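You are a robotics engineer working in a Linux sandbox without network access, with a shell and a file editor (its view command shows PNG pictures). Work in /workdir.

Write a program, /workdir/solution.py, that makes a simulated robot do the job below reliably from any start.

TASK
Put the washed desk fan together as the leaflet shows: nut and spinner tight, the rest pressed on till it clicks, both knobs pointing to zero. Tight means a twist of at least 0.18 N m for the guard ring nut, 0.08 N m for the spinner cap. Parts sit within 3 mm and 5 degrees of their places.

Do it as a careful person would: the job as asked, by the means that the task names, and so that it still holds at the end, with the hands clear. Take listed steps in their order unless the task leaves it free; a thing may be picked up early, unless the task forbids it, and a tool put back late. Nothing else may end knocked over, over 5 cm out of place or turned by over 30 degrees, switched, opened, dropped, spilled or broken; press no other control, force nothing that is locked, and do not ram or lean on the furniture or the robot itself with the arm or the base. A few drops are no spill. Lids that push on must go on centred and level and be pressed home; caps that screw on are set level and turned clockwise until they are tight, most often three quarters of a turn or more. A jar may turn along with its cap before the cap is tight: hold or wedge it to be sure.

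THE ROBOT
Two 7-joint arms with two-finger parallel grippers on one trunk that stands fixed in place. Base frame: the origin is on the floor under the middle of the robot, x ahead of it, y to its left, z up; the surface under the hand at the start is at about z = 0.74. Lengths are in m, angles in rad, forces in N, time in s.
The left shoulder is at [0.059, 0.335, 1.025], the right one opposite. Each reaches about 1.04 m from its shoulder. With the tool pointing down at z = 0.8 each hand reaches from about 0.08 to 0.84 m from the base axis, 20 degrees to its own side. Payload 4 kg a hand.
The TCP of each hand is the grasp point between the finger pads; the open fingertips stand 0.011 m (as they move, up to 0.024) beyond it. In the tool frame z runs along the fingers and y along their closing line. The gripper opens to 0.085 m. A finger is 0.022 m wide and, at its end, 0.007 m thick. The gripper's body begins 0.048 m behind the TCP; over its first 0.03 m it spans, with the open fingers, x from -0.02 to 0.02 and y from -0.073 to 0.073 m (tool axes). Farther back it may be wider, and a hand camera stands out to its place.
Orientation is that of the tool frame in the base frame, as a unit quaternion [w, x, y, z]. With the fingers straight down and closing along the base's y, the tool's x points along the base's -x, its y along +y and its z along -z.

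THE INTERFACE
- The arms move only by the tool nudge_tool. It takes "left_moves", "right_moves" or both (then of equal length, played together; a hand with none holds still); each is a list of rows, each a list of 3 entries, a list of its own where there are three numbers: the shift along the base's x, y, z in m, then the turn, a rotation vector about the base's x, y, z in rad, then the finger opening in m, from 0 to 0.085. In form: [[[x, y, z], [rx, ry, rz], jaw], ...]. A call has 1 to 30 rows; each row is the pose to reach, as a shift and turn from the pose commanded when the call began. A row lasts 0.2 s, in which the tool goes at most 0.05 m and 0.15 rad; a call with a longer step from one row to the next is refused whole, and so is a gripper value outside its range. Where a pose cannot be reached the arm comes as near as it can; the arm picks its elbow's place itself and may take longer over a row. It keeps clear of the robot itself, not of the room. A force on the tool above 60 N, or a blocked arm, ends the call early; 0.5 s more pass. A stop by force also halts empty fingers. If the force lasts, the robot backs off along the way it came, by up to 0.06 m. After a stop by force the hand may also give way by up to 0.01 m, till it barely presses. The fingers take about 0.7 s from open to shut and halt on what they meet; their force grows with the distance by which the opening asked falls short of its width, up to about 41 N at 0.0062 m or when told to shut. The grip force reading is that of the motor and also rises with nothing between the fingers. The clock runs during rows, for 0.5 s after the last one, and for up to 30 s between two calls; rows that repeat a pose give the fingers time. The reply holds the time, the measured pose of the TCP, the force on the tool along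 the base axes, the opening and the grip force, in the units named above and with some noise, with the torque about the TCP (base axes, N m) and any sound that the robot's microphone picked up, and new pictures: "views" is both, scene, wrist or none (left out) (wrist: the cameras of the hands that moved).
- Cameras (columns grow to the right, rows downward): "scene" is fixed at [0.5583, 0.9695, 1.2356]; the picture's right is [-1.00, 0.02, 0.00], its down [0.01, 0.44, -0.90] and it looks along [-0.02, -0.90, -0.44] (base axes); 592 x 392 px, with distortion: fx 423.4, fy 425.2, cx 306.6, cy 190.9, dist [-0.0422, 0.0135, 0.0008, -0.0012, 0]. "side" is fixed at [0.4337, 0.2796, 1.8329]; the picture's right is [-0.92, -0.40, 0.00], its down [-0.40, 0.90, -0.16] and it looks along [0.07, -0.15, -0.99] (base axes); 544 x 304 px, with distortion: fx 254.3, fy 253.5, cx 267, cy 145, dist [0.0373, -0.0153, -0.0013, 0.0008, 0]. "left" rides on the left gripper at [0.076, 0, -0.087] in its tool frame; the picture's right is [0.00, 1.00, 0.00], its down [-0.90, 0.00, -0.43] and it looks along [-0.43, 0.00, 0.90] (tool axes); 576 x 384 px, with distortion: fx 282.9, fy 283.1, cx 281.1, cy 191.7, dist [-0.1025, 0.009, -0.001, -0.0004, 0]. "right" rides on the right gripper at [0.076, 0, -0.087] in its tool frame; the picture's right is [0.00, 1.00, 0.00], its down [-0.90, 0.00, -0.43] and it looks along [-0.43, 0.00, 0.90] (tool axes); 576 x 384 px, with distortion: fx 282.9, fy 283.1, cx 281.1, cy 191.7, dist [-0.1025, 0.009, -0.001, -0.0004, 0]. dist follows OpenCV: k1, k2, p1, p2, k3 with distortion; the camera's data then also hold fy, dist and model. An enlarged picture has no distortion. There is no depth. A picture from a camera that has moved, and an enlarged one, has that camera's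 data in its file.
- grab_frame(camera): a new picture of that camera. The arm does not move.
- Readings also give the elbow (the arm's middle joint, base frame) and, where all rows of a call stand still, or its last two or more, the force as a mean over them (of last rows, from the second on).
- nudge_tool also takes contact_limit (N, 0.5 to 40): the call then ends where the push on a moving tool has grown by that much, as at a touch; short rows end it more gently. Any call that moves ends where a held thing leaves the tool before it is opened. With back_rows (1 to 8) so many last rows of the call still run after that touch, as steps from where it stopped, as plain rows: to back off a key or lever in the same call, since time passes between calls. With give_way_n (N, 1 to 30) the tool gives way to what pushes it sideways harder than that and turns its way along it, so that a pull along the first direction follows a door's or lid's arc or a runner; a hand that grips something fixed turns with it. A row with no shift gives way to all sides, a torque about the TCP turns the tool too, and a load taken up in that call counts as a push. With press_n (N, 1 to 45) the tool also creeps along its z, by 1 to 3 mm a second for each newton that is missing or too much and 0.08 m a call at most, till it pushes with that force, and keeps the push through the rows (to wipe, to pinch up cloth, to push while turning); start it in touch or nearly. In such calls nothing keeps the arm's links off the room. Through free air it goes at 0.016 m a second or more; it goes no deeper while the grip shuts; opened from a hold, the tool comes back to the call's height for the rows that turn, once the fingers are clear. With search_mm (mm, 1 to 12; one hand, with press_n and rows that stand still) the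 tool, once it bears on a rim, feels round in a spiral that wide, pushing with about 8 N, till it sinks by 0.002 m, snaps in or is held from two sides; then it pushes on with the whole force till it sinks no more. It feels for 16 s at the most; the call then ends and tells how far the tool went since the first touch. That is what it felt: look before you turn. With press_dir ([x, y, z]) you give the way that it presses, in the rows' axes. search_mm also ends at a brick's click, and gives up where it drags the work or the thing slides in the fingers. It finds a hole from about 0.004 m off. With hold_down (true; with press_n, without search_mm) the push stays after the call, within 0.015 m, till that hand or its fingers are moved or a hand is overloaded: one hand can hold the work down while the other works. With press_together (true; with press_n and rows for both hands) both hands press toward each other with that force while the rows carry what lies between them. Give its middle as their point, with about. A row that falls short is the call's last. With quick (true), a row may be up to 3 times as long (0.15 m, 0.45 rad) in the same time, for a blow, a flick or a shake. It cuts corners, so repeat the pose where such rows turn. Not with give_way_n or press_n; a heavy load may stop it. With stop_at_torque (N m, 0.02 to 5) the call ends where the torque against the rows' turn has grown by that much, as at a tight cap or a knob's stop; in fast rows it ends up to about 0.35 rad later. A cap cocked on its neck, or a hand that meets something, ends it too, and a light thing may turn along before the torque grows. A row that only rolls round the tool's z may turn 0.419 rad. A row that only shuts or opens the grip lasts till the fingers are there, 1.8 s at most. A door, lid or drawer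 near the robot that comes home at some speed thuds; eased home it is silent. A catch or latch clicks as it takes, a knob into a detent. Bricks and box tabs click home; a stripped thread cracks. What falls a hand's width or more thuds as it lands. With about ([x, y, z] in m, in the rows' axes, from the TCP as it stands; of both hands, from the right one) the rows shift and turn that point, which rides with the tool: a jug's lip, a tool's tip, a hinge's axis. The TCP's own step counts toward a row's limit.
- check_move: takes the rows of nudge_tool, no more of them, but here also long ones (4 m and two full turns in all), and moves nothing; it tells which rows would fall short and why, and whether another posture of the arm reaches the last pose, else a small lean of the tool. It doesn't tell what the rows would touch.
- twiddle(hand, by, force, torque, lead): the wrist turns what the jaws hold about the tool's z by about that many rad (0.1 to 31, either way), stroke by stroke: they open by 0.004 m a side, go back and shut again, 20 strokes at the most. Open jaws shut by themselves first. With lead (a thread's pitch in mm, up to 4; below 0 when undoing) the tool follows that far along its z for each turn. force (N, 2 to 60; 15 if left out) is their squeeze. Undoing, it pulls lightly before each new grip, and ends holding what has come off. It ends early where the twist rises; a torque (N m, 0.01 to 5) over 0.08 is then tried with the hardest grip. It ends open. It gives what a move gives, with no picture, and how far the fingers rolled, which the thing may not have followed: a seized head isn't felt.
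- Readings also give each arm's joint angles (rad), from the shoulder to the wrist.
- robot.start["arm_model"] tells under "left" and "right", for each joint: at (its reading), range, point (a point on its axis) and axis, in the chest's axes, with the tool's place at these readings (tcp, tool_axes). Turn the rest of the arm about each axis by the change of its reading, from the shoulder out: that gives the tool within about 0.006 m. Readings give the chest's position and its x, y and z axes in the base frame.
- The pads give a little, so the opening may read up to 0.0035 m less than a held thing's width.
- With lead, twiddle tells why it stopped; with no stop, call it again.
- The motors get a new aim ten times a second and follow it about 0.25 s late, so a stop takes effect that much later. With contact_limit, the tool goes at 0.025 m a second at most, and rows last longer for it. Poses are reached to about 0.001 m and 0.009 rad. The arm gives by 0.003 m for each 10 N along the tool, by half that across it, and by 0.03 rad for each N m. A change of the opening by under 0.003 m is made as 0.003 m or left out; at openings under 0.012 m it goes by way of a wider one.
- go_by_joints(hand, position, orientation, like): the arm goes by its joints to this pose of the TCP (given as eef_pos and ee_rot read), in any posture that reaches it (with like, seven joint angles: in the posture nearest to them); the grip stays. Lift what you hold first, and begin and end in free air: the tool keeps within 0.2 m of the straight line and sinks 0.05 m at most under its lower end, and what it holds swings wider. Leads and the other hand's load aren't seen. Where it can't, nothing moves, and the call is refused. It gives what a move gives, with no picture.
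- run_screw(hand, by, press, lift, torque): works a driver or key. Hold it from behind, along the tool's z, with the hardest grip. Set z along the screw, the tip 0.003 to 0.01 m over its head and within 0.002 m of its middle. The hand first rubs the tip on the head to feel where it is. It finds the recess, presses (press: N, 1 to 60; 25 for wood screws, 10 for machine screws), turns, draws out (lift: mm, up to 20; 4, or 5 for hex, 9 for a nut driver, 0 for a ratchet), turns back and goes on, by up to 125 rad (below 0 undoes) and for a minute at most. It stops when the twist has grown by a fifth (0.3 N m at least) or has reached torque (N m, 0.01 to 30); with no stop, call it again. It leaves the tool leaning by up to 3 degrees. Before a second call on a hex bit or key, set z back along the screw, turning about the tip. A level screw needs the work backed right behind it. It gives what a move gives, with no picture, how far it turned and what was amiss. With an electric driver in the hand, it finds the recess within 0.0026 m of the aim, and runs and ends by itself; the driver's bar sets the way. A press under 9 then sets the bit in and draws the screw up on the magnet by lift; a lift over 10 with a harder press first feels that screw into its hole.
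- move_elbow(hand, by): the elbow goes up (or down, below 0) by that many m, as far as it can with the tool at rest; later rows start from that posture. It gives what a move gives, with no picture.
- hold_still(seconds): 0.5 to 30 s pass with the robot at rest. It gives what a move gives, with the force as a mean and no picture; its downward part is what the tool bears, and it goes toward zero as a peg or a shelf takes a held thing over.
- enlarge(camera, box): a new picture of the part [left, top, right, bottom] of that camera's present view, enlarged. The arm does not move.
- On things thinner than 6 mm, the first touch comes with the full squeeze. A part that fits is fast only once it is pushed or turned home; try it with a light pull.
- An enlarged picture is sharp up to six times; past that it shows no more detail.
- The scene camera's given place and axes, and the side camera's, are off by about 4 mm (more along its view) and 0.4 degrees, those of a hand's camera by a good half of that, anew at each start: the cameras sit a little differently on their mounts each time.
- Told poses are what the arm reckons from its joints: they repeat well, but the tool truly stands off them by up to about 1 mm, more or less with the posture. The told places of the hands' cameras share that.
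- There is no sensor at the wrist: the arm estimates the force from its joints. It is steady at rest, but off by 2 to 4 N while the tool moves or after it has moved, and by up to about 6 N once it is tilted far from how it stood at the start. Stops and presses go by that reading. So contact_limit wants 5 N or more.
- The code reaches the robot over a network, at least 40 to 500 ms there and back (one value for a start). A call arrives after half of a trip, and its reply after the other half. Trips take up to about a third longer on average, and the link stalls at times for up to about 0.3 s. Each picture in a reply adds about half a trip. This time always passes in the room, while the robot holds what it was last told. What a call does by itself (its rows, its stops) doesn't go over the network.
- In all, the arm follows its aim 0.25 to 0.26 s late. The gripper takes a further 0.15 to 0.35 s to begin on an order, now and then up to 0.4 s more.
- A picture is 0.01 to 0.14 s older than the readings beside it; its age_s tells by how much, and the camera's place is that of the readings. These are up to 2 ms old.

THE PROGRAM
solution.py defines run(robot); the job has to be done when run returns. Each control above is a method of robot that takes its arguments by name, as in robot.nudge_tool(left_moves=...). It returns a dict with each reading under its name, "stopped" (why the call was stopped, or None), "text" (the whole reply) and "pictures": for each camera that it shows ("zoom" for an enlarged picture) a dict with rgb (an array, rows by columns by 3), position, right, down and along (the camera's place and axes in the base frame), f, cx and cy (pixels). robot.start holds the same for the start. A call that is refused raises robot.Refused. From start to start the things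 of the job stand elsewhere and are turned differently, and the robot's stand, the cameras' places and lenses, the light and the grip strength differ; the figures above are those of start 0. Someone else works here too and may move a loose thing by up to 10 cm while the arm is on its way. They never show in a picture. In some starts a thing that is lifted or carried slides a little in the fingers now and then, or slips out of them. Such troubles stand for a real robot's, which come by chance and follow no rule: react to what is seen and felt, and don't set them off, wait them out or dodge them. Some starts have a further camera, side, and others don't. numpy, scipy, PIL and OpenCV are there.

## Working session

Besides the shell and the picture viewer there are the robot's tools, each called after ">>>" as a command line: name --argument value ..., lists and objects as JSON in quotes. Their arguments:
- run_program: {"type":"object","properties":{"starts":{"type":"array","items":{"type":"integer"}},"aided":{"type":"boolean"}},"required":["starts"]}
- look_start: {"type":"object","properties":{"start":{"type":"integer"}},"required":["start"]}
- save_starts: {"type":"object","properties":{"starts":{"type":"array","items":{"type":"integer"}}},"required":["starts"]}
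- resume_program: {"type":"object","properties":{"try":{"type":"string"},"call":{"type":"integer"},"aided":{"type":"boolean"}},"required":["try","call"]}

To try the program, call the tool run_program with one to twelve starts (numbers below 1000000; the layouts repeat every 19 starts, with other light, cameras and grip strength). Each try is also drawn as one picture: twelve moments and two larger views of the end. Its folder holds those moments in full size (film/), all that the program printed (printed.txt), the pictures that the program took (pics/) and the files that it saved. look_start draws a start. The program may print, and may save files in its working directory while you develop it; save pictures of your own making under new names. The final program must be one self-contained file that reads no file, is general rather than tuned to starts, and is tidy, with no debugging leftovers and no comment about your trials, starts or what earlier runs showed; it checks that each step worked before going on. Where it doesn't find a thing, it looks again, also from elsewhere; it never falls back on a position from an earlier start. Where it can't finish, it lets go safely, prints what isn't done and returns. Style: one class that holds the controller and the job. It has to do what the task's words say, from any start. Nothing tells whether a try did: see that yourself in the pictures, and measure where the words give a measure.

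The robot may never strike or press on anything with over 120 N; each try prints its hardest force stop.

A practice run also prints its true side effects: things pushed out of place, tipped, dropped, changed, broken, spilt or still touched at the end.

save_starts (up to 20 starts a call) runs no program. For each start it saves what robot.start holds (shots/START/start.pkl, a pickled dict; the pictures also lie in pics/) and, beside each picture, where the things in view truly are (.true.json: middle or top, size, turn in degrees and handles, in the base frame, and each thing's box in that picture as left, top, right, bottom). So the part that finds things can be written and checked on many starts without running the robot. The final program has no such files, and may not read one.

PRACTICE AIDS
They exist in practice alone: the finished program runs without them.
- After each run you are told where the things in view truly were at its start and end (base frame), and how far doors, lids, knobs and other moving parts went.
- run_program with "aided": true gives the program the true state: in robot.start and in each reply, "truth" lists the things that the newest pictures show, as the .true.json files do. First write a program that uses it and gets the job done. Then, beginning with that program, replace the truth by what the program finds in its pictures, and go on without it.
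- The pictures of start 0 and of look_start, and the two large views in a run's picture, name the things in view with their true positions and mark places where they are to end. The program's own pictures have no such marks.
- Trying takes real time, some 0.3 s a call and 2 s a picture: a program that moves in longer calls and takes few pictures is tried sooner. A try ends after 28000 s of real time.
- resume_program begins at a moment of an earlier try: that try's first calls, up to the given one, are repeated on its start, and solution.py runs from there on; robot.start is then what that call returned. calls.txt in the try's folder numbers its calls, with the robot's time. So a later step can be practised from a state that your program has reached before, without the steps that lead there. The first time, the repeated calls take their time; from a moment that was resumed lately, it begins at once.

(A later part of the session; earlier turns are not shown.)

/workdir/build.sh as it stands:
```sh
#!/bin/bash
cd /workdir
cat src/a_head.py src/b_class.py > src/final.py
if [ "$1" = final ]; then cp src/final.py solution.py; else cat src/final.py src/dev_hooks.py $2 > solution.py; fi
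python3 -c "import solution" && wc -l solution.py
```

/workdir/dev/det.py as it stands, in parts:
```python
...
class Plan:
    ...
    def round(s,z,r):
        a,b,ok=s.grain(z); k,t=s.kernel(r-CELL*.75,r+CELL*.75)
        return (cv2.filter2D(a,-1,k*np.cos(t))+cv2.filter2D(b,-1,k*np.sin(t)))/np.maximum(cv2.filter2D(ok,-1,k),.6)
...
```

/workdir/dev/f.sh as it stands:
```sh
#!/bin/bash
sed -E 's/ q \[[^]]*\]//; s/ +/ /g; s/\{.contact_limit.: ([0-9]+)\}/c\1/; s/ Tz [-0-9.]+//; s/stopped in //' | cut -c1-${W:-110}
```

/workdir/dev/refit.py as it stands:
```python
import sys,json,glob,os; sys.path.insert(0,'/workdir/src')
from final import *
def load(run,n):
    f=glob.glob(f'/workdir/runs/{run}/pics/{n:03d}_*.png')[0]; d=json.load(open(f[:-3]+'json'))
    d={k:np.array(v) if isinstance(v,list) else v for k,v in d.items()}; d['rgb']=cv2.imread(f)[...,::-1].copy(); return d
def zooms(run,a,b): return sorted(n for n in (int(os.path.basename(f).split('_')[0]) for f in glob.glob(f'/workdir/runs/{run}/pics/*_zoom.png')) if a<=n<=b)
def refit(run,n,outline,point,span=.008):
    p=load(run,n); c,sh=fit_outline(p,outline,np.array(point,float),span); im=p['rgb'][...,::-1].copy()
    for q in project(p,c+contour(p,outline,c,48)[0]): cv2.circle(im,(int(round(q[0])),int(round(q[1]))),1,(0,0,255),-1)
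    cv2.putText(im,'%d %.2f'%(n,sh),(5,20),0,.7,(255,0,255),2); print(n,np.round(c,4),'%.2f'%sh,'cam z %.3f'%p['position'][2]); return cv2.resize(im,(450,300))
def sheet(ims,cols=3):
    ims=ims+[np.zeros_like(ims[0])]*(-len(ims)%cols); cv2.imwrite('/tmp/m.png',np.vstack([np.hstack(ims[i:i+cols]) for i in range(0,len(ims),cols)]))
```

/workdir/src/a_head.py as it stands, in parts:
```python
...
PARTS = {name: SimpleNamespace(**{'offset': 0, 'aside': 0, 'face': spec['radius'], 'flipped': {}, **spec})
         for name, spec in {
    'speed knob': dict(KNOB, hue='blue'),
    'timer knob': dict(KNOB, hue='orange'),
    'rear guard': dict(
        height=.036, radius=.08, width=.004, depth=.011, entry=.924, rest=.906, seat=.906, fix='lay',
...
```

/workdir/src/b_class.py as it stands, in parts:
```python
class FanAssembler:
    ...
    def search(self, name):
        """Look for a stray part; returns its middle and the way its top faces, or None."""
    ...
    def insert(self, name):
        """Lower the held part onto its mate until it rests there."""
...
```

View /tmp/m.png

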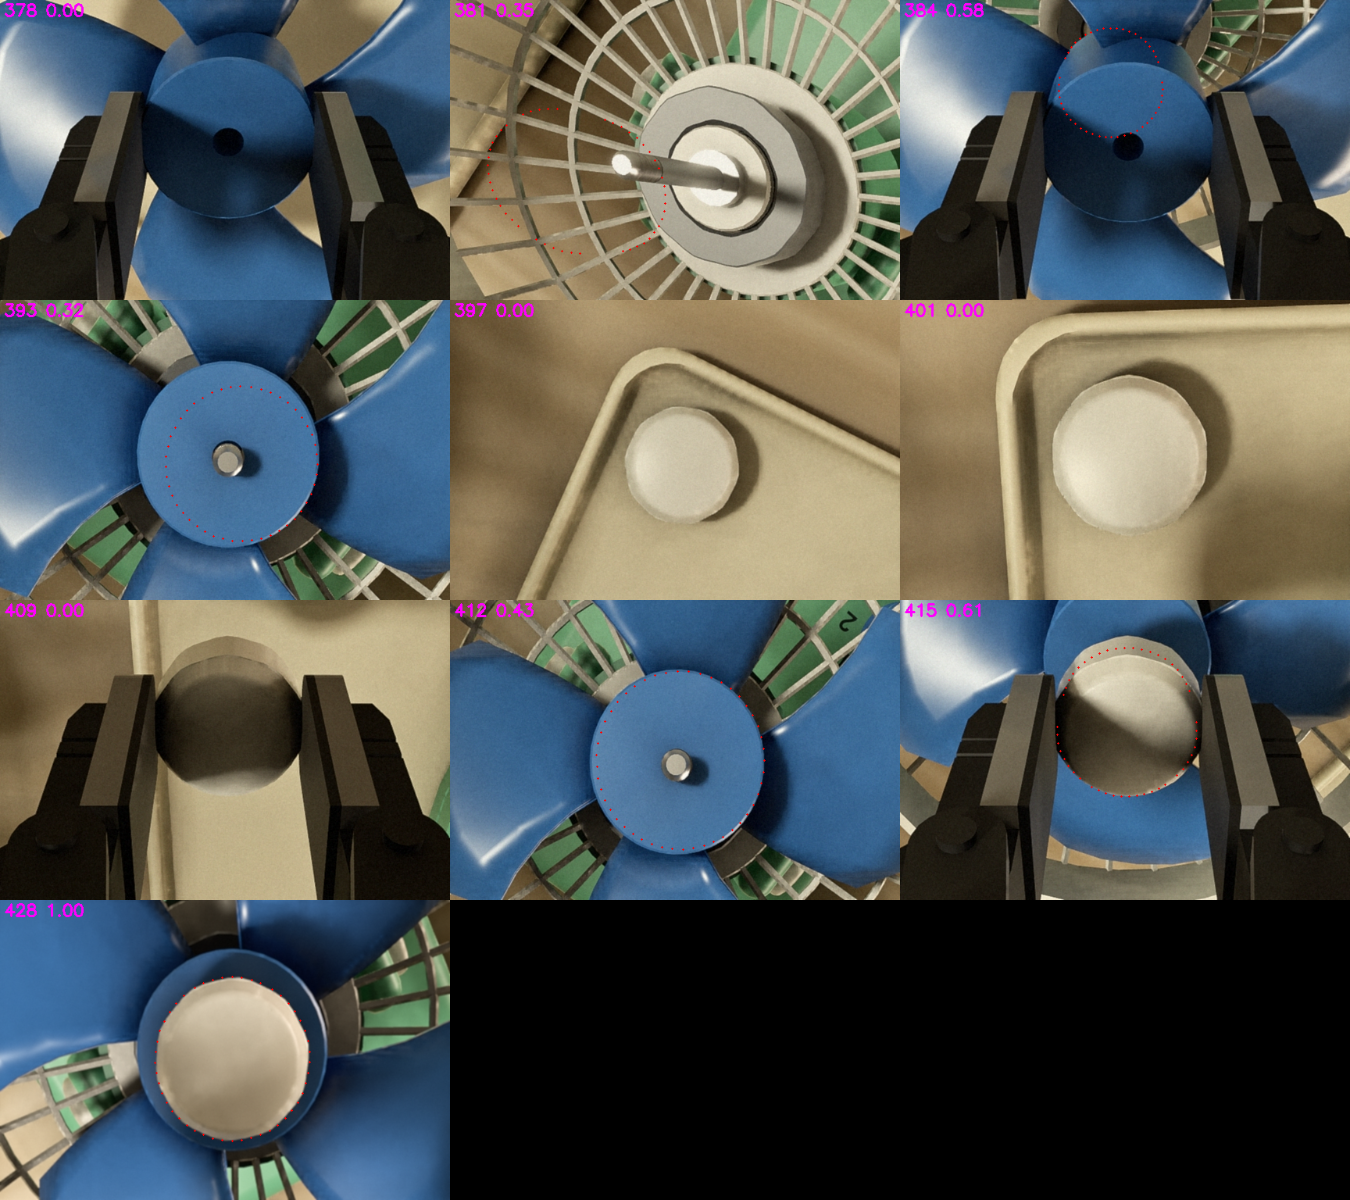

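```bash
cd /workdir && ./build.sh && for r in 027_start43 028_start5; do awk '/> fit spinner/{p=1} /> sight_place spinner/{p=0} p' runs/$r/log.txt | grep -E 'plan lean|pick spinner \[|!!| 0\.7[0-9]+ *\] F' | W=125 dev/f.sh; grep trays runs/$r/log.txt | head -1; done; python3 - <<'E'
import sys; sys.path.insert(0,'/workdir/dev')
from refit import *
r='029_start8063'
print(zooms(r,240,400))
E
```

```text
1541 solution.py
 651.1 #320 plan lean 0.00 twist 0.16 top [0. 0. 0.0111]
 655.7 #323 fit[57] pick spinner [ 0.4442 -0.39 0.7601] d [0. 0.7 0.1] share 1.00
 661.1 #326 . right [ 0.4445 -0.3896 0.7767] F [1.0, 0.2, -0.8] gap 0.0395 c10 
 662.2 #327 . right [ 0.4442 -0.3904 0.774 ] F [1.1, -0.6, 0.6] gap 0.0395 c10 
 663.4 #328 . right [ 0.4446 -0.3901 0.7713] F [-0.1, -1.6, 1.1] gap 0.0395 c10 
 669.0 #329 . right [ 0.4441 -0.3914 0.7718] F [0.2, -5.0, 2.8] gap 0.0316 
 669.0 #329 !! pick RuntimeError('the fingers did not close on the spinner')
 670.1 #330 . right [ 0.4447 -0.3896 0.7706] F [-0.1, 0.3, -0.2] gap 0.044 
 696.6 #348 plan lean 0.00 twist 0.16 top [0. 0. 0.0111]
 700.7 #351 fit[60] pick spinner [ 0.4446 -0.3895 0.7603] d [0.5 0.6 0.3] share 0.98
 706.0 #354 . right [ 0.4445 -0.39 0.7775] F [0.2, -0.5, 0.5] gap 0.0403 c10 
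 707.2 #355 . right [ 0.4447 -0.3891 0.7734] F [1.0, 0.1, 1.6] gap 0.0403 c10 
 708.3 #356 . right [ 0.4444 -0.3897 0.7713] F [0.8, 0.4, -0.8] gap 0.0403 c10 
 713.9 #357 . right [ 0.444 -0.3902 0.7713] F [2.3, -2.0, 2.1] gap 0.0311 
  41.7 #20   trays [(array([0.576, 0.274]), 0.0), (array([ 0.578, -0.282]), 0.0)]
1210.2 #509 plan lean 0.00 twist 0.15 top [0. 0. 0.0111]
1215.3 #512 fit[78] pick spinner [ 0.4431 -0.3896 0.7588] d [ 0.1 -0.4 -1.2] share 1.00
1221.5 #515 . right [ 0.4433 -0.3891 0.7772] F [-0.9, -0.8, 0.8] gap 0.04 c10 
1222.9 #516 . right [ 0.4434 -0.39 0.7743] F [-1.0, -0.3, 1.5] gap 0.04 c10 
1224.2 #517 . right [ 0.4426 -0.3893 0.7712] F [0.9, -0.8, -0.5] gap 0.04 c10 
1230.0 #518 . right [ 0.4426 -0.3911 0.7717] F [-1.7, -2.9, 1.3] gap 0.0316 
1230.0 #518 !! pick RuntimeError('the fingers did not close on the spinner')
1231.5 #519 . right [ 0.4432 -0.3897 0.7703] F [-0.4, -0.4, 0.4] gap 0.044 
1244.9 #528 plan lean 0.00 twist -0.58 top [0. 0. 0.0111]
1250.7 #531 fit[81] pick spinner [ 0.443 -0.3888 0.7585] d [-0. -0.2 -1.5] share 0.95
1256.9 #534 . right [ 0.443 -0.3887 0.7771] F [0.8, 0.0, 0.4] gap 0.04 c10 
1258.3 #535 . right [ 0.4432 -0.3887 0.7743] F [0.2, 0.0, 0.3] gap 0.04 c10 
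1259.6 #536 . right [ 0.4439 -0.3888 0.7733] F [0.2, 0.3, 3.9] gap 0.04 c10 
1261.2 #537 . right [ 0.4429 -0.39 0.7746] F [-2.1, -2.0, 7.0] gap 0.0272 
  45.3 #20   trays [(array([ 0.58 , -0.282]), 0.0), (array([0.576, 0.284]), 0.0)]
[245, 250, 253, 261, 265, 268, 277, 284, 287, 296, 299, 302, 320, 322, 324, 332, 336, 339, 348, 351, 354, 371, 374, 376, 384, 390, 393]
```

>>> run_program --starts '[7055,6047,8063,10079]' --aided true

```text
start 7055: the program ran to its end; ended at 2635 s after 1064 calls; force stops 0; side effects: none; picture: runs/030_start7055/film.png
truly, at the start (base frame, m): desk fan base middle [0.586, 0.151, 0.835], turned 100.0 degrees; rear fan guard middle [0.59, 0.452, 0.762], turned -179.0 degrees; fan rotor middle [0.434, -0.098, 0.758], turned -158.0 degrees; speed knob middle [0.406, 0.523, 0.752], turned -163.0 degrees; timer knob middle [0.567, 0.309, 0.752], turned 169.0 degrees; guard ring nut middle [0.483, 0.343, 0.751], turned -89.0 degrees; spinner cap middle [0.647, -0.033, 0.752], turned -89.0 degrees; front fan guard middle [0.577, -0.172, 0.771], turned -88.0 degrees; hub cover middle [0.396, 0.34, 0.753], turned -100.0 degrees; fan drying tray middle [0.527, 0.419, 0.745], turned -89.0 degrees; fan drying tray middle [0.515, -0.143, 0.745], turned -88.0 degrees; green toddler t-shirt middle [0.55, 0.719, 0.762], its own corners (two of the hem, then the upper outer ends) [[0.596, 0.663, 0.756], [0.564, 0.666, 0.741], [0.579, 0.723, 0.741], [0.446, 0.666, 0.741]], the middle of its top edge [0.534, 0.754, 0.744], 23% lying open; desk fan leaflet middle [0.864, 0.235, 0.873], turned -79.0 degrees
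truly, at the end (base frame, m): desk fan base middle [0.586, 0.143, 0.835], turned 83.0 degrees; rear fan guard middle [0.556, 0.147, 0.888], turned 134.0 degrees; fan rotor middle [0.556, 0.147, 0.906], turned -157.0 degrees; speed knob middle [0.644, 0.095, 0.779], turned 83.0 degrees; timer knob middle [0.654, 0.174, 0.779], turned 82.0 degrees; guard ring nut middle [0.556, 0.147, 0.88], turned -147.0 degrees; spinner cap middle [0.556, 0.147, 0.928], turned -51.0 degrees; front fan guard middle [0.577, -0.173, 0.771], turned -88.0 degrees; hub cover middle [0.396, 0.34, 0.753], turned -100.0 degrees; fan drying tray middle [0.527, 0.419, 0.745], turned -89.0 degrees; green toddler t-shirt middle [0.55, 0.719, 0.762], its own corners (two of the hem, then the upper outer ends) [[0.596, 0.663, 0.756], [0.564, 0.666, 0.741], [0.579, 0.723, 0.741], [0.446, 0.666, 0.741]], the middle of its top edge [0.534, 0.754, 0.744], 23% lying open
truly, parts that move: red gift box right front ear turns from 90 (shut) to 0 (open) degrees: -0 at the start, -0 to -0 on the way, -0 at the end
Trouble: the spinner does not get tight on its seat.
Trouble: the spinner does not get tight on its seat.
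Trouble: the spinner does not get tight on its seat.
Trouble: the spinner does not get tight on its seat.
Trouble: the spinner does not get tight on its seat.
Trouble: the spinner does not get tight on its seat.
Trouble: the spinner does not get tight on its seat.
Trouble: the spinner does not get tight on its seat.
Trouble: the spinner does not get tight on its seat.
Trouble: the spinner does not get tight on its seat.
Giving up: too much went wrong.
Not done: spinner, front guard, hub cover.

start 6047: the program ran to its end; ended at 1238 s after 540 calls; force stops 0; side effects: none; picture: runs/030_start6047/film.png
truly, at the start (base frame, m): desk fan base middle [0.588, -0.043, 0.835], turned -84.0 degrees; rear fan guard middle [0.635, 0.313, 0.762], turned 180.0 degrees; fan rotor middle [0.496, -0.23, 0.758], turned -160.0 degrees; speed knob middle [0.503, 0.375, 0.752], turned -111.0 degrees; timer knob middle [0.671, 0.09, 0.748], turned 91.0 degrees; guard ring nut middle [0.554, 0.187, 0.751], turned -137.0 degrees; spinner cap middle [0.443, -0.389, 0.752], turned -174.0 degrees; front fan guard middle [0.638, -0.308, 0.771], turned -90.0 degrees; hub cover middle [0.457, 0.21, 0.753], turned -90.0 degrees; fan drying tray middle [0.577, -0.277, 0.745], turned -90.0 degrees; fan drying tray middle [0.572, 0.28, 0.745], turned -90.0 degrees
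truly, at the end (base frame, m): desk fan base middle [0.59, -0.04, 0.835], turned -88.0 degrees; rear fan guard middle [0.621, -0.04, 0.888], turned 161.0 degrees; fan rotor middle [0.62, -0.04, 0.906], turned -148.0 degrees; speed knob middle [0.525, -0.002, 0.779], turned -89.0 degrees; timer knob middle [0.527, -0.082, 0.779], turned -89.0 degrees; spinner cap middle [0.62, -0.04, 0.928], turned -123.0 degrees; front fan guard middle [0.621, -0.04, 0.928], turned -64.0 degrees; hub cover middle [0.621, -0.04, 0.957], turned -104.0 degrees; green toddler t-shirt middle [0.6, 0.569, 0.762], its own corners (two of the hem, then the upper outer ends) [[0.645, 0.513, 0.756], [0.614, 0.516, 0.741], [0.628, 0.573, 0.741], [0.496, 0.516, 0.741]], the middle of its top edge [0.584, 0.604, 0.744], 23% lying open; fan drying tray middle [0.572, 0.28, 0.745], turned -90.0 degrees; fan drying tray middle [0.578, -0.274, 0.745], turned -90.0 degrees
Trouble: the fingers did not close on the spinner.
Trouble: the fingers did not close on the spinner.
Trouble: the fingers did not close on the spinner.
The fan is assembled.

start 8063: the program ran to its end; ended at 1106 s after 512 calls; force stops 0; side effects: none; picture: runs/030_start8063/film.png
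truly, at the start (base frame, m): desk fan base middle [0.646, -0.004, 0.835], turned 39.0 degrees; rear fan guard middle [0.637, 0.351, 0.762], turned 177.0 degrees; fan rotor middle [0.493, -0.255, 0.758], turned -156.0 degrees; speed knob middle [0.481, 0.396, 0.752], turned -151.0 degrees; timer knob middle [0.599, 0.213, 0.752], turned 152.0 degrees; guard ring nut middle [0.531, 0.219, 0.751], turned -89.0 degrees; spinner cap middle [0.471, -0.374, 0.752], turned -86.0 degrees; front fan guard middle [0.639, -0.324, 0.771], turned -86.0 degrees; hub cover middle [0.438, 0.291, 0.753], turned 94.0 degrees; fan drying tray middle [0.575, 0.294, 0.745], turned -89.0 degrees; fan drying tray middle [0.576, -0.297, 0.745], turned -86.0 degrees
truly, at the end (base frame, m): desk fan base middle [0.585, 0.016, 0.835], turned 39.0 degrees; rear fan guard middle [0.566, 0.04, 0.888], turned 149.0 degrees; fan rotor middle [0.566, 0.04, 0.906], turned -122.0 degrees; speed knob middle [0.593, -0.059, 0.779], turned 39.0 degrees; timer knob middle [0.656, -0.009, 0.779], turned 36.0 degrees; guard ring nut middle [0.566, 0.04, 0.88], turned -112.0 degrees; spinner cap middle [0.566, 0.04, 0.928], turned -38.0 degrees; front fan guard middle [0.566, 0.04, 0.928], turned -58.0 degrees; hub cover middle [0.566, 0.04, 0.957], turned 65.0 degrees; green toddler t-shirt middle [0.599, 0.57, 0.762], its own corners (two of the hem, then the upper outer ends) [[0.645, 0.514, 0.756], [0.613, 0.517, 0.741], [0.628, 0.573, 0.741], [0.496, 0.516, 0.741]], the middle of its top edge [0.584, 0.604, 0.744], 23% lying open; fan drying tray middle [0.576, -0.297, 0.745], turned -86.0 degrees; fan drying tray middle [0.575, 0.294, 0.745], turned -89.0 degrees
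Trouble: the fingers did not close on the timer knob.
The fan is assembled.

start 10079: the program ran to its end; ended at 964 s after 451 calls; force stops 0; side effects: none; picture: runs/030_start10079/film.png
truly, at the start (base frame, m): desk fan base middle [0.515, -0.078, 0.835], turned -73.0 degrees; rear fan guard middle [0.537, 0.267, 0.762], turned 178.0 degrees; fan rotor middle [0.396, -0.295, 0.758], turned -161.0 degrees; speed knob middle [0.385, 0.314, 0.752], turned -67.0 degrees; timer knob middle [0.561, 0.155, 0.752], turned 91.0 degrees; guard ring nut middle [0.465, 0.075, 0.747], turned 50.0 degrees; spinner cap middle [0.359, -0.454, 0.752], turned -58.0 degrees; front fan guard middle [0.535, -0.378, 0.771], turned -91.0 degrees; hub cover middle [0.349, 0.136, 0.753], turned -178.0 degrees; fan drying tray middle [0.475, -0.345, 0.745], turned -91.0 degrees; desk fan leaflet middle [0.814, -0.059, 0.873], turned -100.0 degrees; fan drying tray middle [0.473, 0.236, 0.745], turned -92.0 degrees
truly, at the end (base frame, m): desk fan base middle [0.516, -0.078, 0.835], turned -73.0 degrees; rear fan guard middle [0.544, -0.07, 0.888], turned 150.0 degrees; fan rotor middle [0.545, -0.069, 0.906], turned -129.0 degrees; speed knob middle [0.443, -0.058, 0.779], turned -74.0 degrees; timer knob middle [0.466, -0.135, 0.779], turned -73.0 degrees; guard ring nut middle [0.545, -0.069, 0.88], turned 115.0 degrees; spinner cap middle [0.545, -0.069, 0.928], turned 63.0 degrees; front fan guard middle [0.544, -0.07, 0.928], turned -63.0 degrees; hub cover middle [0.544, -0.07, 0.957], turned -179.0 degrees; green toddler t-shirt middle [0.5, 0.519, 0.762], its own corners (two of the hem, then the upper outer ends) [[0.545, 0.463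, 0.756], [0.513, 0.466, 0.741], [0.528, 0.523, 0.741], [0.396, 0.466, 0.741]], the middle of its top edge [0.484, 0.554, 0.744], 23% lying open; fan drying tray middle [0.475, -0.345, 0.745], turned -91.0 degrees; fan drying tray middle [0.473, 0.236, 0.745], turned -92.0 degrees
truly, parts that move: red gift box right front ear turns from 90 (shut) to 0 (open) degrees: -0 at the start, -0 to -0 on the way, -0 at the end; red gift box right inner wall turns from 90 (shut) to 0 (open) degrees: 0 at the start, 0 to 0 on the way, 0 at the end; red gift box right outer wall turns from 90 (shut) to 0 (open) degrees: -0 at the start, -0 to -0 on the way, -0 at the end
The fan is assembled.
```

```bash
cd /workdir && grep -E "inspect (spinner|ring nut) \[|'torque'|mount" runs/030_start7055/log.txt | head -22 | sed -E "s/\. (left|right) .*'torque': /\1 T/; s/'fingers rolled': //" | W=130 dev/f.sh; r=030_start6047;  awk '/> fit spinner/{p=1} /> sight_place spinner/{p=0} p' runs/$r/log.txt | grep -E -B1 'plan lean|!!|> check_hold' | grep -v '^--\|> plan' | W=125 dev/f.sh; grep trays runs/$r/log.txt | head -1; echo; awk '/> fit timer knob/{p=1} /> fit rear/{p=0} p' runs/030_start8063/log.txt | grep -E 'TRUE|pointer|!!|> press|axis|plan lean' | W=130 dev/f.sh
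```

```text
 101.5 #53 mount {'left': array([-0.9, 1. , -3.2, 0.2, 0.7, -2.7]), 'right': array([0., 0., 0., 0., 0., 0.])}
 144.5 #77 mount {'left': array([-0.9, 1. , -3.2, 0.2, 0.7, -2.7]), 'right': array([-2. , -0.1, -2.7, 0. , 0.6, 0. ])}
 421.1 #248 fit[45] inspect ring nut [0.5567 0.1455 0.8935] d [ 0.1 -0.2 0.5] share 0.94
 480.7 #253 left T0.2} {10.996, 'strokes': 5} 
 487.1 #257 fit[46] inspect ring nut [0.5566 0.1459 0.8917] d [-0.2 0.5 -1.3] share 0.94
 546.4 #262 left T0.2} {10.996, 'strokes': 5} 
 552.8 #266 fit[47] inspect ring nut [0.5566 0.1457 0.8898] d [ 0.1 -0.3 -3.2] share 0.98
 610.1 #271 left T0.2} {10.996, 'strokes': 5} 
 616.5 #275 fit[48] inspect ring nut [0.5562 0.1458 0.888 ] d [-0.4 0.1 -5. ] share 1.00
 655.0 #280 left T0.2} {4.451, 'strokes': 4} STOP the twist at the wrist rose to the torque asked for
 676.7 #295 fit[49] inspect ring nut [0.556 0.1442 0.8878] d [-0.2 -1.6 -5.2] share 0.99
 776.7 #360 fit[61] inspect spinner [0.5564 0.1437 0.9418] d [-0.5 0.2 2.8] share 1.00
 833.4 #365 left T0.125} {10.996, 'strokes': 5} 
 839.8 #369 fit[62] inspect spinner [0.5564 0.144 0.9399] d [-0. 0.2 0.9] share 1.00
 890.2 #374 left T0.125} {7.592, 'strokes': 5} STOP the twist at the wrist rose to the torque asked for
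 894.9 #378 fit[63] inspect spinner [0.5563 0.1441 0.9388] d [-0.1 0.1 -0.2] share 1.00
 914.4 #383 left T0.125} {0.035, 'strokes': 2} STOP the twist at the wrist rose to the torque asked for
 918.9 #387 fit[64] inspect spinner [0.5566 0.1448 0.9388] d [ 0.3 0.7 -0.2] share 1.00
 938.0 #392 left T0.125} {0.035, 'strokes': 2} STOP the twist at the wrist rose to the torque asked for
 942.4 #396 fit[65] inspect spinner [0.5566 0.1455 0.9388] d [-0.1 0.8 -0.2] share 1.00
 961.8 #401 left T0.125} {0.035, 'strokes': 2} STOP the twist at the wrist rose to the torque asked for
 966.2 #405 fit[66] inspect spinner [0.5567 0.1458 0.9385] d [ 0.1 0.3 -0.5] share 1.00
 767.3 #331 plan lean 0.00 twist 0.26 top [0. 0. 0.0111]
 787.9 #340 . right [ 0.4439 -0.3909 0.7718] F [0.5, -2.3, -2.5] gap 0.0328 
 787.9 #340 !! pick RuntimeError('the fingers did not close on the spinner')
 820.7 #359 plan lean 0.00 twist 0.15 top [0. 0. 0.0111]
 841.8 #368 . right [ 0.4435 -0.3893 0.7715] F [1.6, -1.8, 0.7] gap 0.0316 
 841.8 #368 !! pick RuntimeError('the fingers did not close on the spinner')
 860.4 #380 plan lean 0.00 twist 0.15 top [0. 0. 0.0111]
 880.8 #389 . right [ 0.4443 -0.388 0.7717] F [1.3, -3.6, 0.3] gap 0.0316 
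 880.8 #389 !! pick RuntimeError('the fingers did not close on the spinner')
 899.6 #401 plan lean 0.00 twist -0.38 top [0. 0. 0.0111]
 918.1 #411 . right [ 0.4445 -0.3858 0.8207] F [1.0, -0.1, -2.0] gap 0.0281 
 918.1 #411 > check_hold
  46.1 #20   trays [(array([0.568, 0.278]), 0.0), (array([ 0.576, -0.278]), 0.0)]

 290.0 #161 plan lean 0.00 twist 1.16 top [0. 0. 0.0111]
 307.1 #170 !! pick RuntimeError('the fingers did not close on the timer knob')
 327.2 #182 axis [0.567 0.0407] yaw 38.5
 340.1 #190 plan lean 0.00 twist 1.37 top [0. 0. 0.0111]
 359.3 #201 TRUE hold [-0.1 0.8 10.3] tilt 0 yaw 134.0 mine 133.9
 365.3 #204 axis [0.566 0.0417] yaw 38.5
 370.5 #208 TRUE hold [ 1. -0.7 6.9] tilt 1 yaw 39.0 mine 38.6
 383.9 #217 pointer err -2.3
 383.9 #217 > press timer knob
 385.6 #219 pointer err -2.3
 406.9 #230 pointer err -2.2
 406.9 #230 TRUE timer knob [0.657, -0.009, 0.779] 36.0 0 [0.77, 0.787]
 406.9 #230 TRUE desk fan base [0.586, 0.016, 0.835] 39.0 0 [0.74, 0.93]
```

```bash
cd /workdir && python3 - <<'E'
import sys; sys.path.insert(0,'/workdir/dev')
from refit import *
r='029_start8063'
ims=[]
for n in (296,299,302,348,351,354,393):
    im=load(r,n)['rgb'][...,::-1].copy(); cv2.putText(im,str(n),(5,20),0,.7,(255,0,255),2); ims.append(cv2.resize(im,(450,300)))
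for n in zooms(r,394,420)[:2]:
    im=load(r,n)['rgb'][...,::-1].copy(); cv2.putText(im,str(n),(5,20),0,.7,(255,0,255),2); ims.append(cv2.resize(im,(450,300)))
sheet(ims)
E
grep -h 'check_hold ring nut' runs/02[478]_*/log.txt runs/030*/log.txt | grep fit | sed 's/.*share//' | tr -d '\n'; echo; python3 - <<'E'
import glob,re,collections,numpy as np
D=collections.defaultdict(list)
for f in glob.glob('/workdir/runs/02[47]_*/log.txt')+glob.glob('/workdir/runs/030_*/log.txt'):
    for l in open(f):
        m=re.search(r'fit\[\d+\] (\w+) ([a-z ]+) \[.*share ([0-9.]+)',l)
        if m: D[m[1],m[2]].append(float(m[3]))
for k,v in sorted(D.items()):
    if min(v)<.75: print(k,len(v),np.sort(v)[:6],np.median(v))
E
```

```text
 0.82 0.78 0.96 0.84 0.78 0.81 0.88 0.88 0.95 0.85 0.82 0.78 0.89 0.81 0.81 0.79 0.82 0.85 0.88 0.85 0.86 0.79 0.90 0.86 0.78 0.77 0.83 0.77 0.82 0.78 0.82 0.81 0.90 0.83 0.94 0.82 0.85 0.50 0.83 0.82 0.82 0.81 0.82 0.84 0.82 0.94 0.83 0.78 0.80 0.76 0.83 0.84 0.80 0.87 0.80 0.85 0.80 0.89 0.84 0.80 0.82 0.79 0.80 0.79 0.75
('check_hold', 'front guard') 46 [0.68 0.84 0.9  0.9  0.92 0.92] 0.95
('check_hold', 'rear guard') 51 [0.38 0.52 0.55 0.57 0.57 0.57] 0.76
('check_hold', 'ring nut') 50 [0.5  0.75 0.77 0.77 0.78 0.78] 0.82
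('check_hold', 'rotor') 48 [0.73 0.78 0.82 0.83 0.84 0.85] 0.9
('inspect', 'rear guard') 24 [0.58 0.6  0.61 0.62 0.64 0.64] 0.7
('inspect', 'ring nut') 120 [0.72 0.75 0.75 0.76 0.76 0.76] 0.945
('shift_base', 'boss') 10 [0.72 0.73 0.78 0.8  0.83 0.86] 0.845
('sight_place', 'boss') 50 [0.62 0.62 0.76 0.76 0.77 0.77] 0.84
('sight_place', 'ring nut') 24 [0.73 0.8  0.8  0.82 0.82 0.85] 0.85
```

View /tmp/m.png

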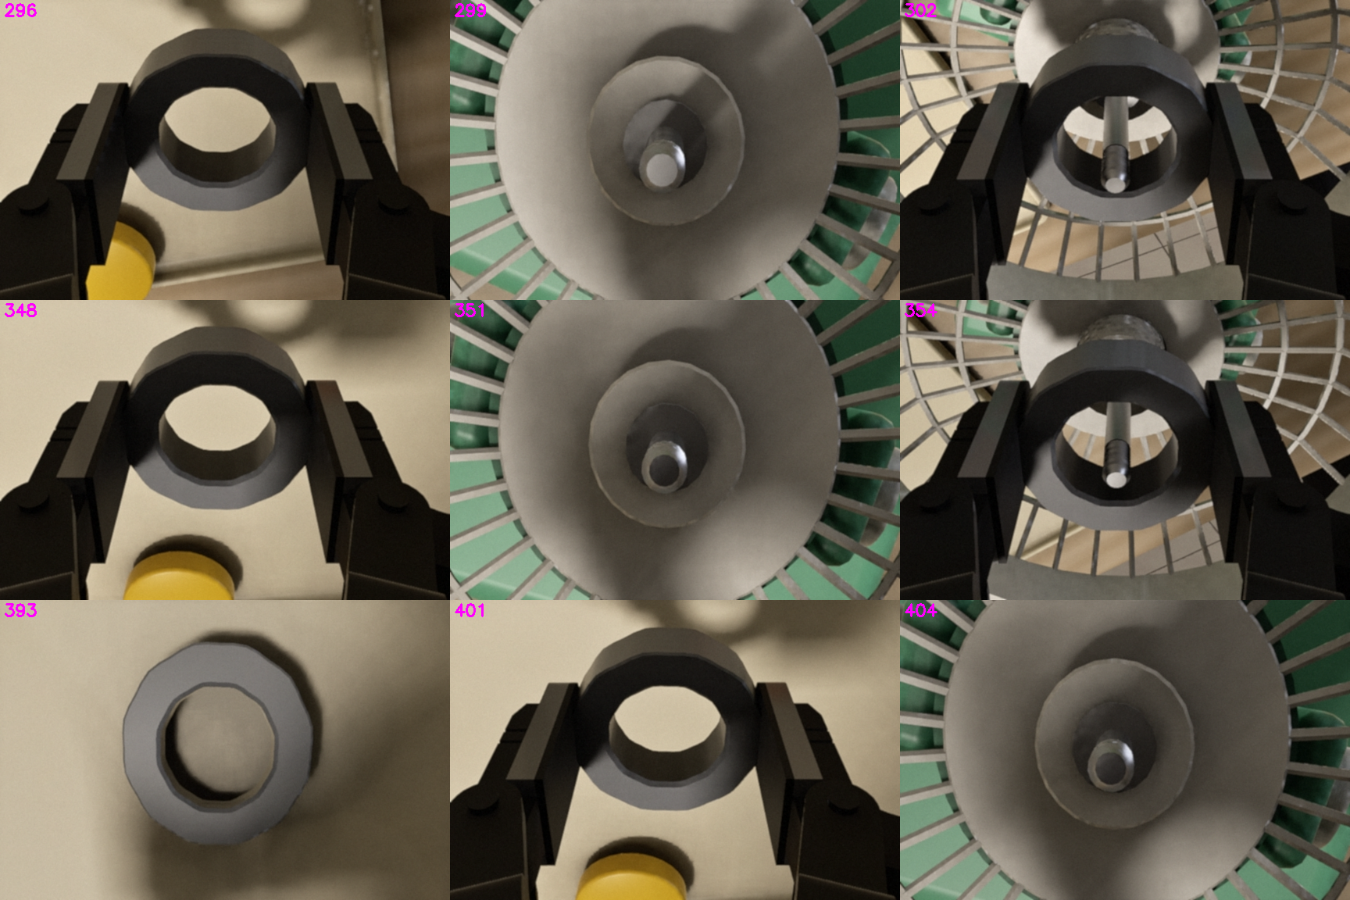

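```bash
cd /workdir && python3 - <<'E'
import glob,re,collections,numpy as np,sys
sys.path.insert(0,'src'); from final import PARTS
D=collections.defaultdict(list); R=collections.defaultdict(list)
for f in sorted(glob.glob('/workdir/runs/02[23478]_*/log.txt')+glob.glob('/workdir/runs/030_*/log.txt')):
    cur=None; prev=''; sc=None; tot=0
    for l in open(f):
        m=re.search(r'> (pick|fetch) ([a-z ]+)',l)
        if m: cur=(m[1],m[2].strip()); armed=False
        m=re.search(r'> screw ([a-z ]+)',l)
        if m: sc=m[1]; tot=0
        m=re.search(r"rolled': ([0-9.]+)",l)
        if m and sc:
            tot+=float(m[1])
            if 'STOP' in l: R[sc].append(tot); sc=None
        if cur and ' . ' in l:
            if 'contact_limit' in prev and 'contact_limit' not in l:
                D[cur].append(round((float(re.search(r'gap ([0-9.]+)',l)[1])-PARTS[cur[1]].width)*1e3,1)); cur=None
            prev=l
for k,v in sorted(D.items()): v=np.sort([x for x in v if -4.5<x<9]); print(k,len(v),v[:2],v[-9:] if k[1]=='spinner' else v[-3:])
for k,v in R.items(): print(k,len(v),min(v),max(v),(PARTS[k].rest-PARTS[k].seat)*2000*np.pi)
E
```

```text
('fetch', 'front guard') 0 [] []
('fetch', 'hub cover') 8 [-0.4 -0.3] [0.3 0.4 0.5]
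('fetch', 'rear guard') 10 [-1.3 -0.9] [8.1 8.1 8.7]
('fetch', 'ring nut') 5 [-0.9 -0.2] [-0.1  0.2  0.3]
('fetch', 'rotor') 46 [-2.8 -2.8] [0.  0.1 0.1]
('fetch', 'speed knob') 9 [-0.5 -0.2] [0.  0.4 0.4]
('fetch', 'spinner') 6 [-1.2 -0.7] [-1.2 -0.7 -0.3 -0.1  0.2  0.3]
('fetch', 'timer knob') 5 [-0.2 -0.1] [-0.1  0.3  2.7]
('pick', 'front guard') 45 [-2.  -1.9] [-0.2 -0.1 -0.1]
('pick', 'hub cover') 44 [-0.4 -0.4] [0.4 0.5 0.5]
('pick', 'rear guard') 57 [-4. -4.] [-0.3 -0.3 -0.3]
('pick', 'ring nut') 53 [-1.4 -1.3] [0.3 0.3 0.3]
('pick', 'rotor') 54 [-2.9 -2.7] [0.1 0.1 0.1]
('pick', 'speed knob') 56 [-0.6 -0.5] [0.4 0.4 0.4]
('pick', 'spinner') 54 [-1.1 -0.9] [0.3 0.3 0.3 3.3 3.8 3.8 3.8 3.8 5. ]
('pick', 'timer knob') 52 [-0.5 -0.5] [0.4 0.4 0.4]
ring nut 31 37.247 38.608 37.69911184307755
spinner 40 0.017 18.693 18.849555921538077
```

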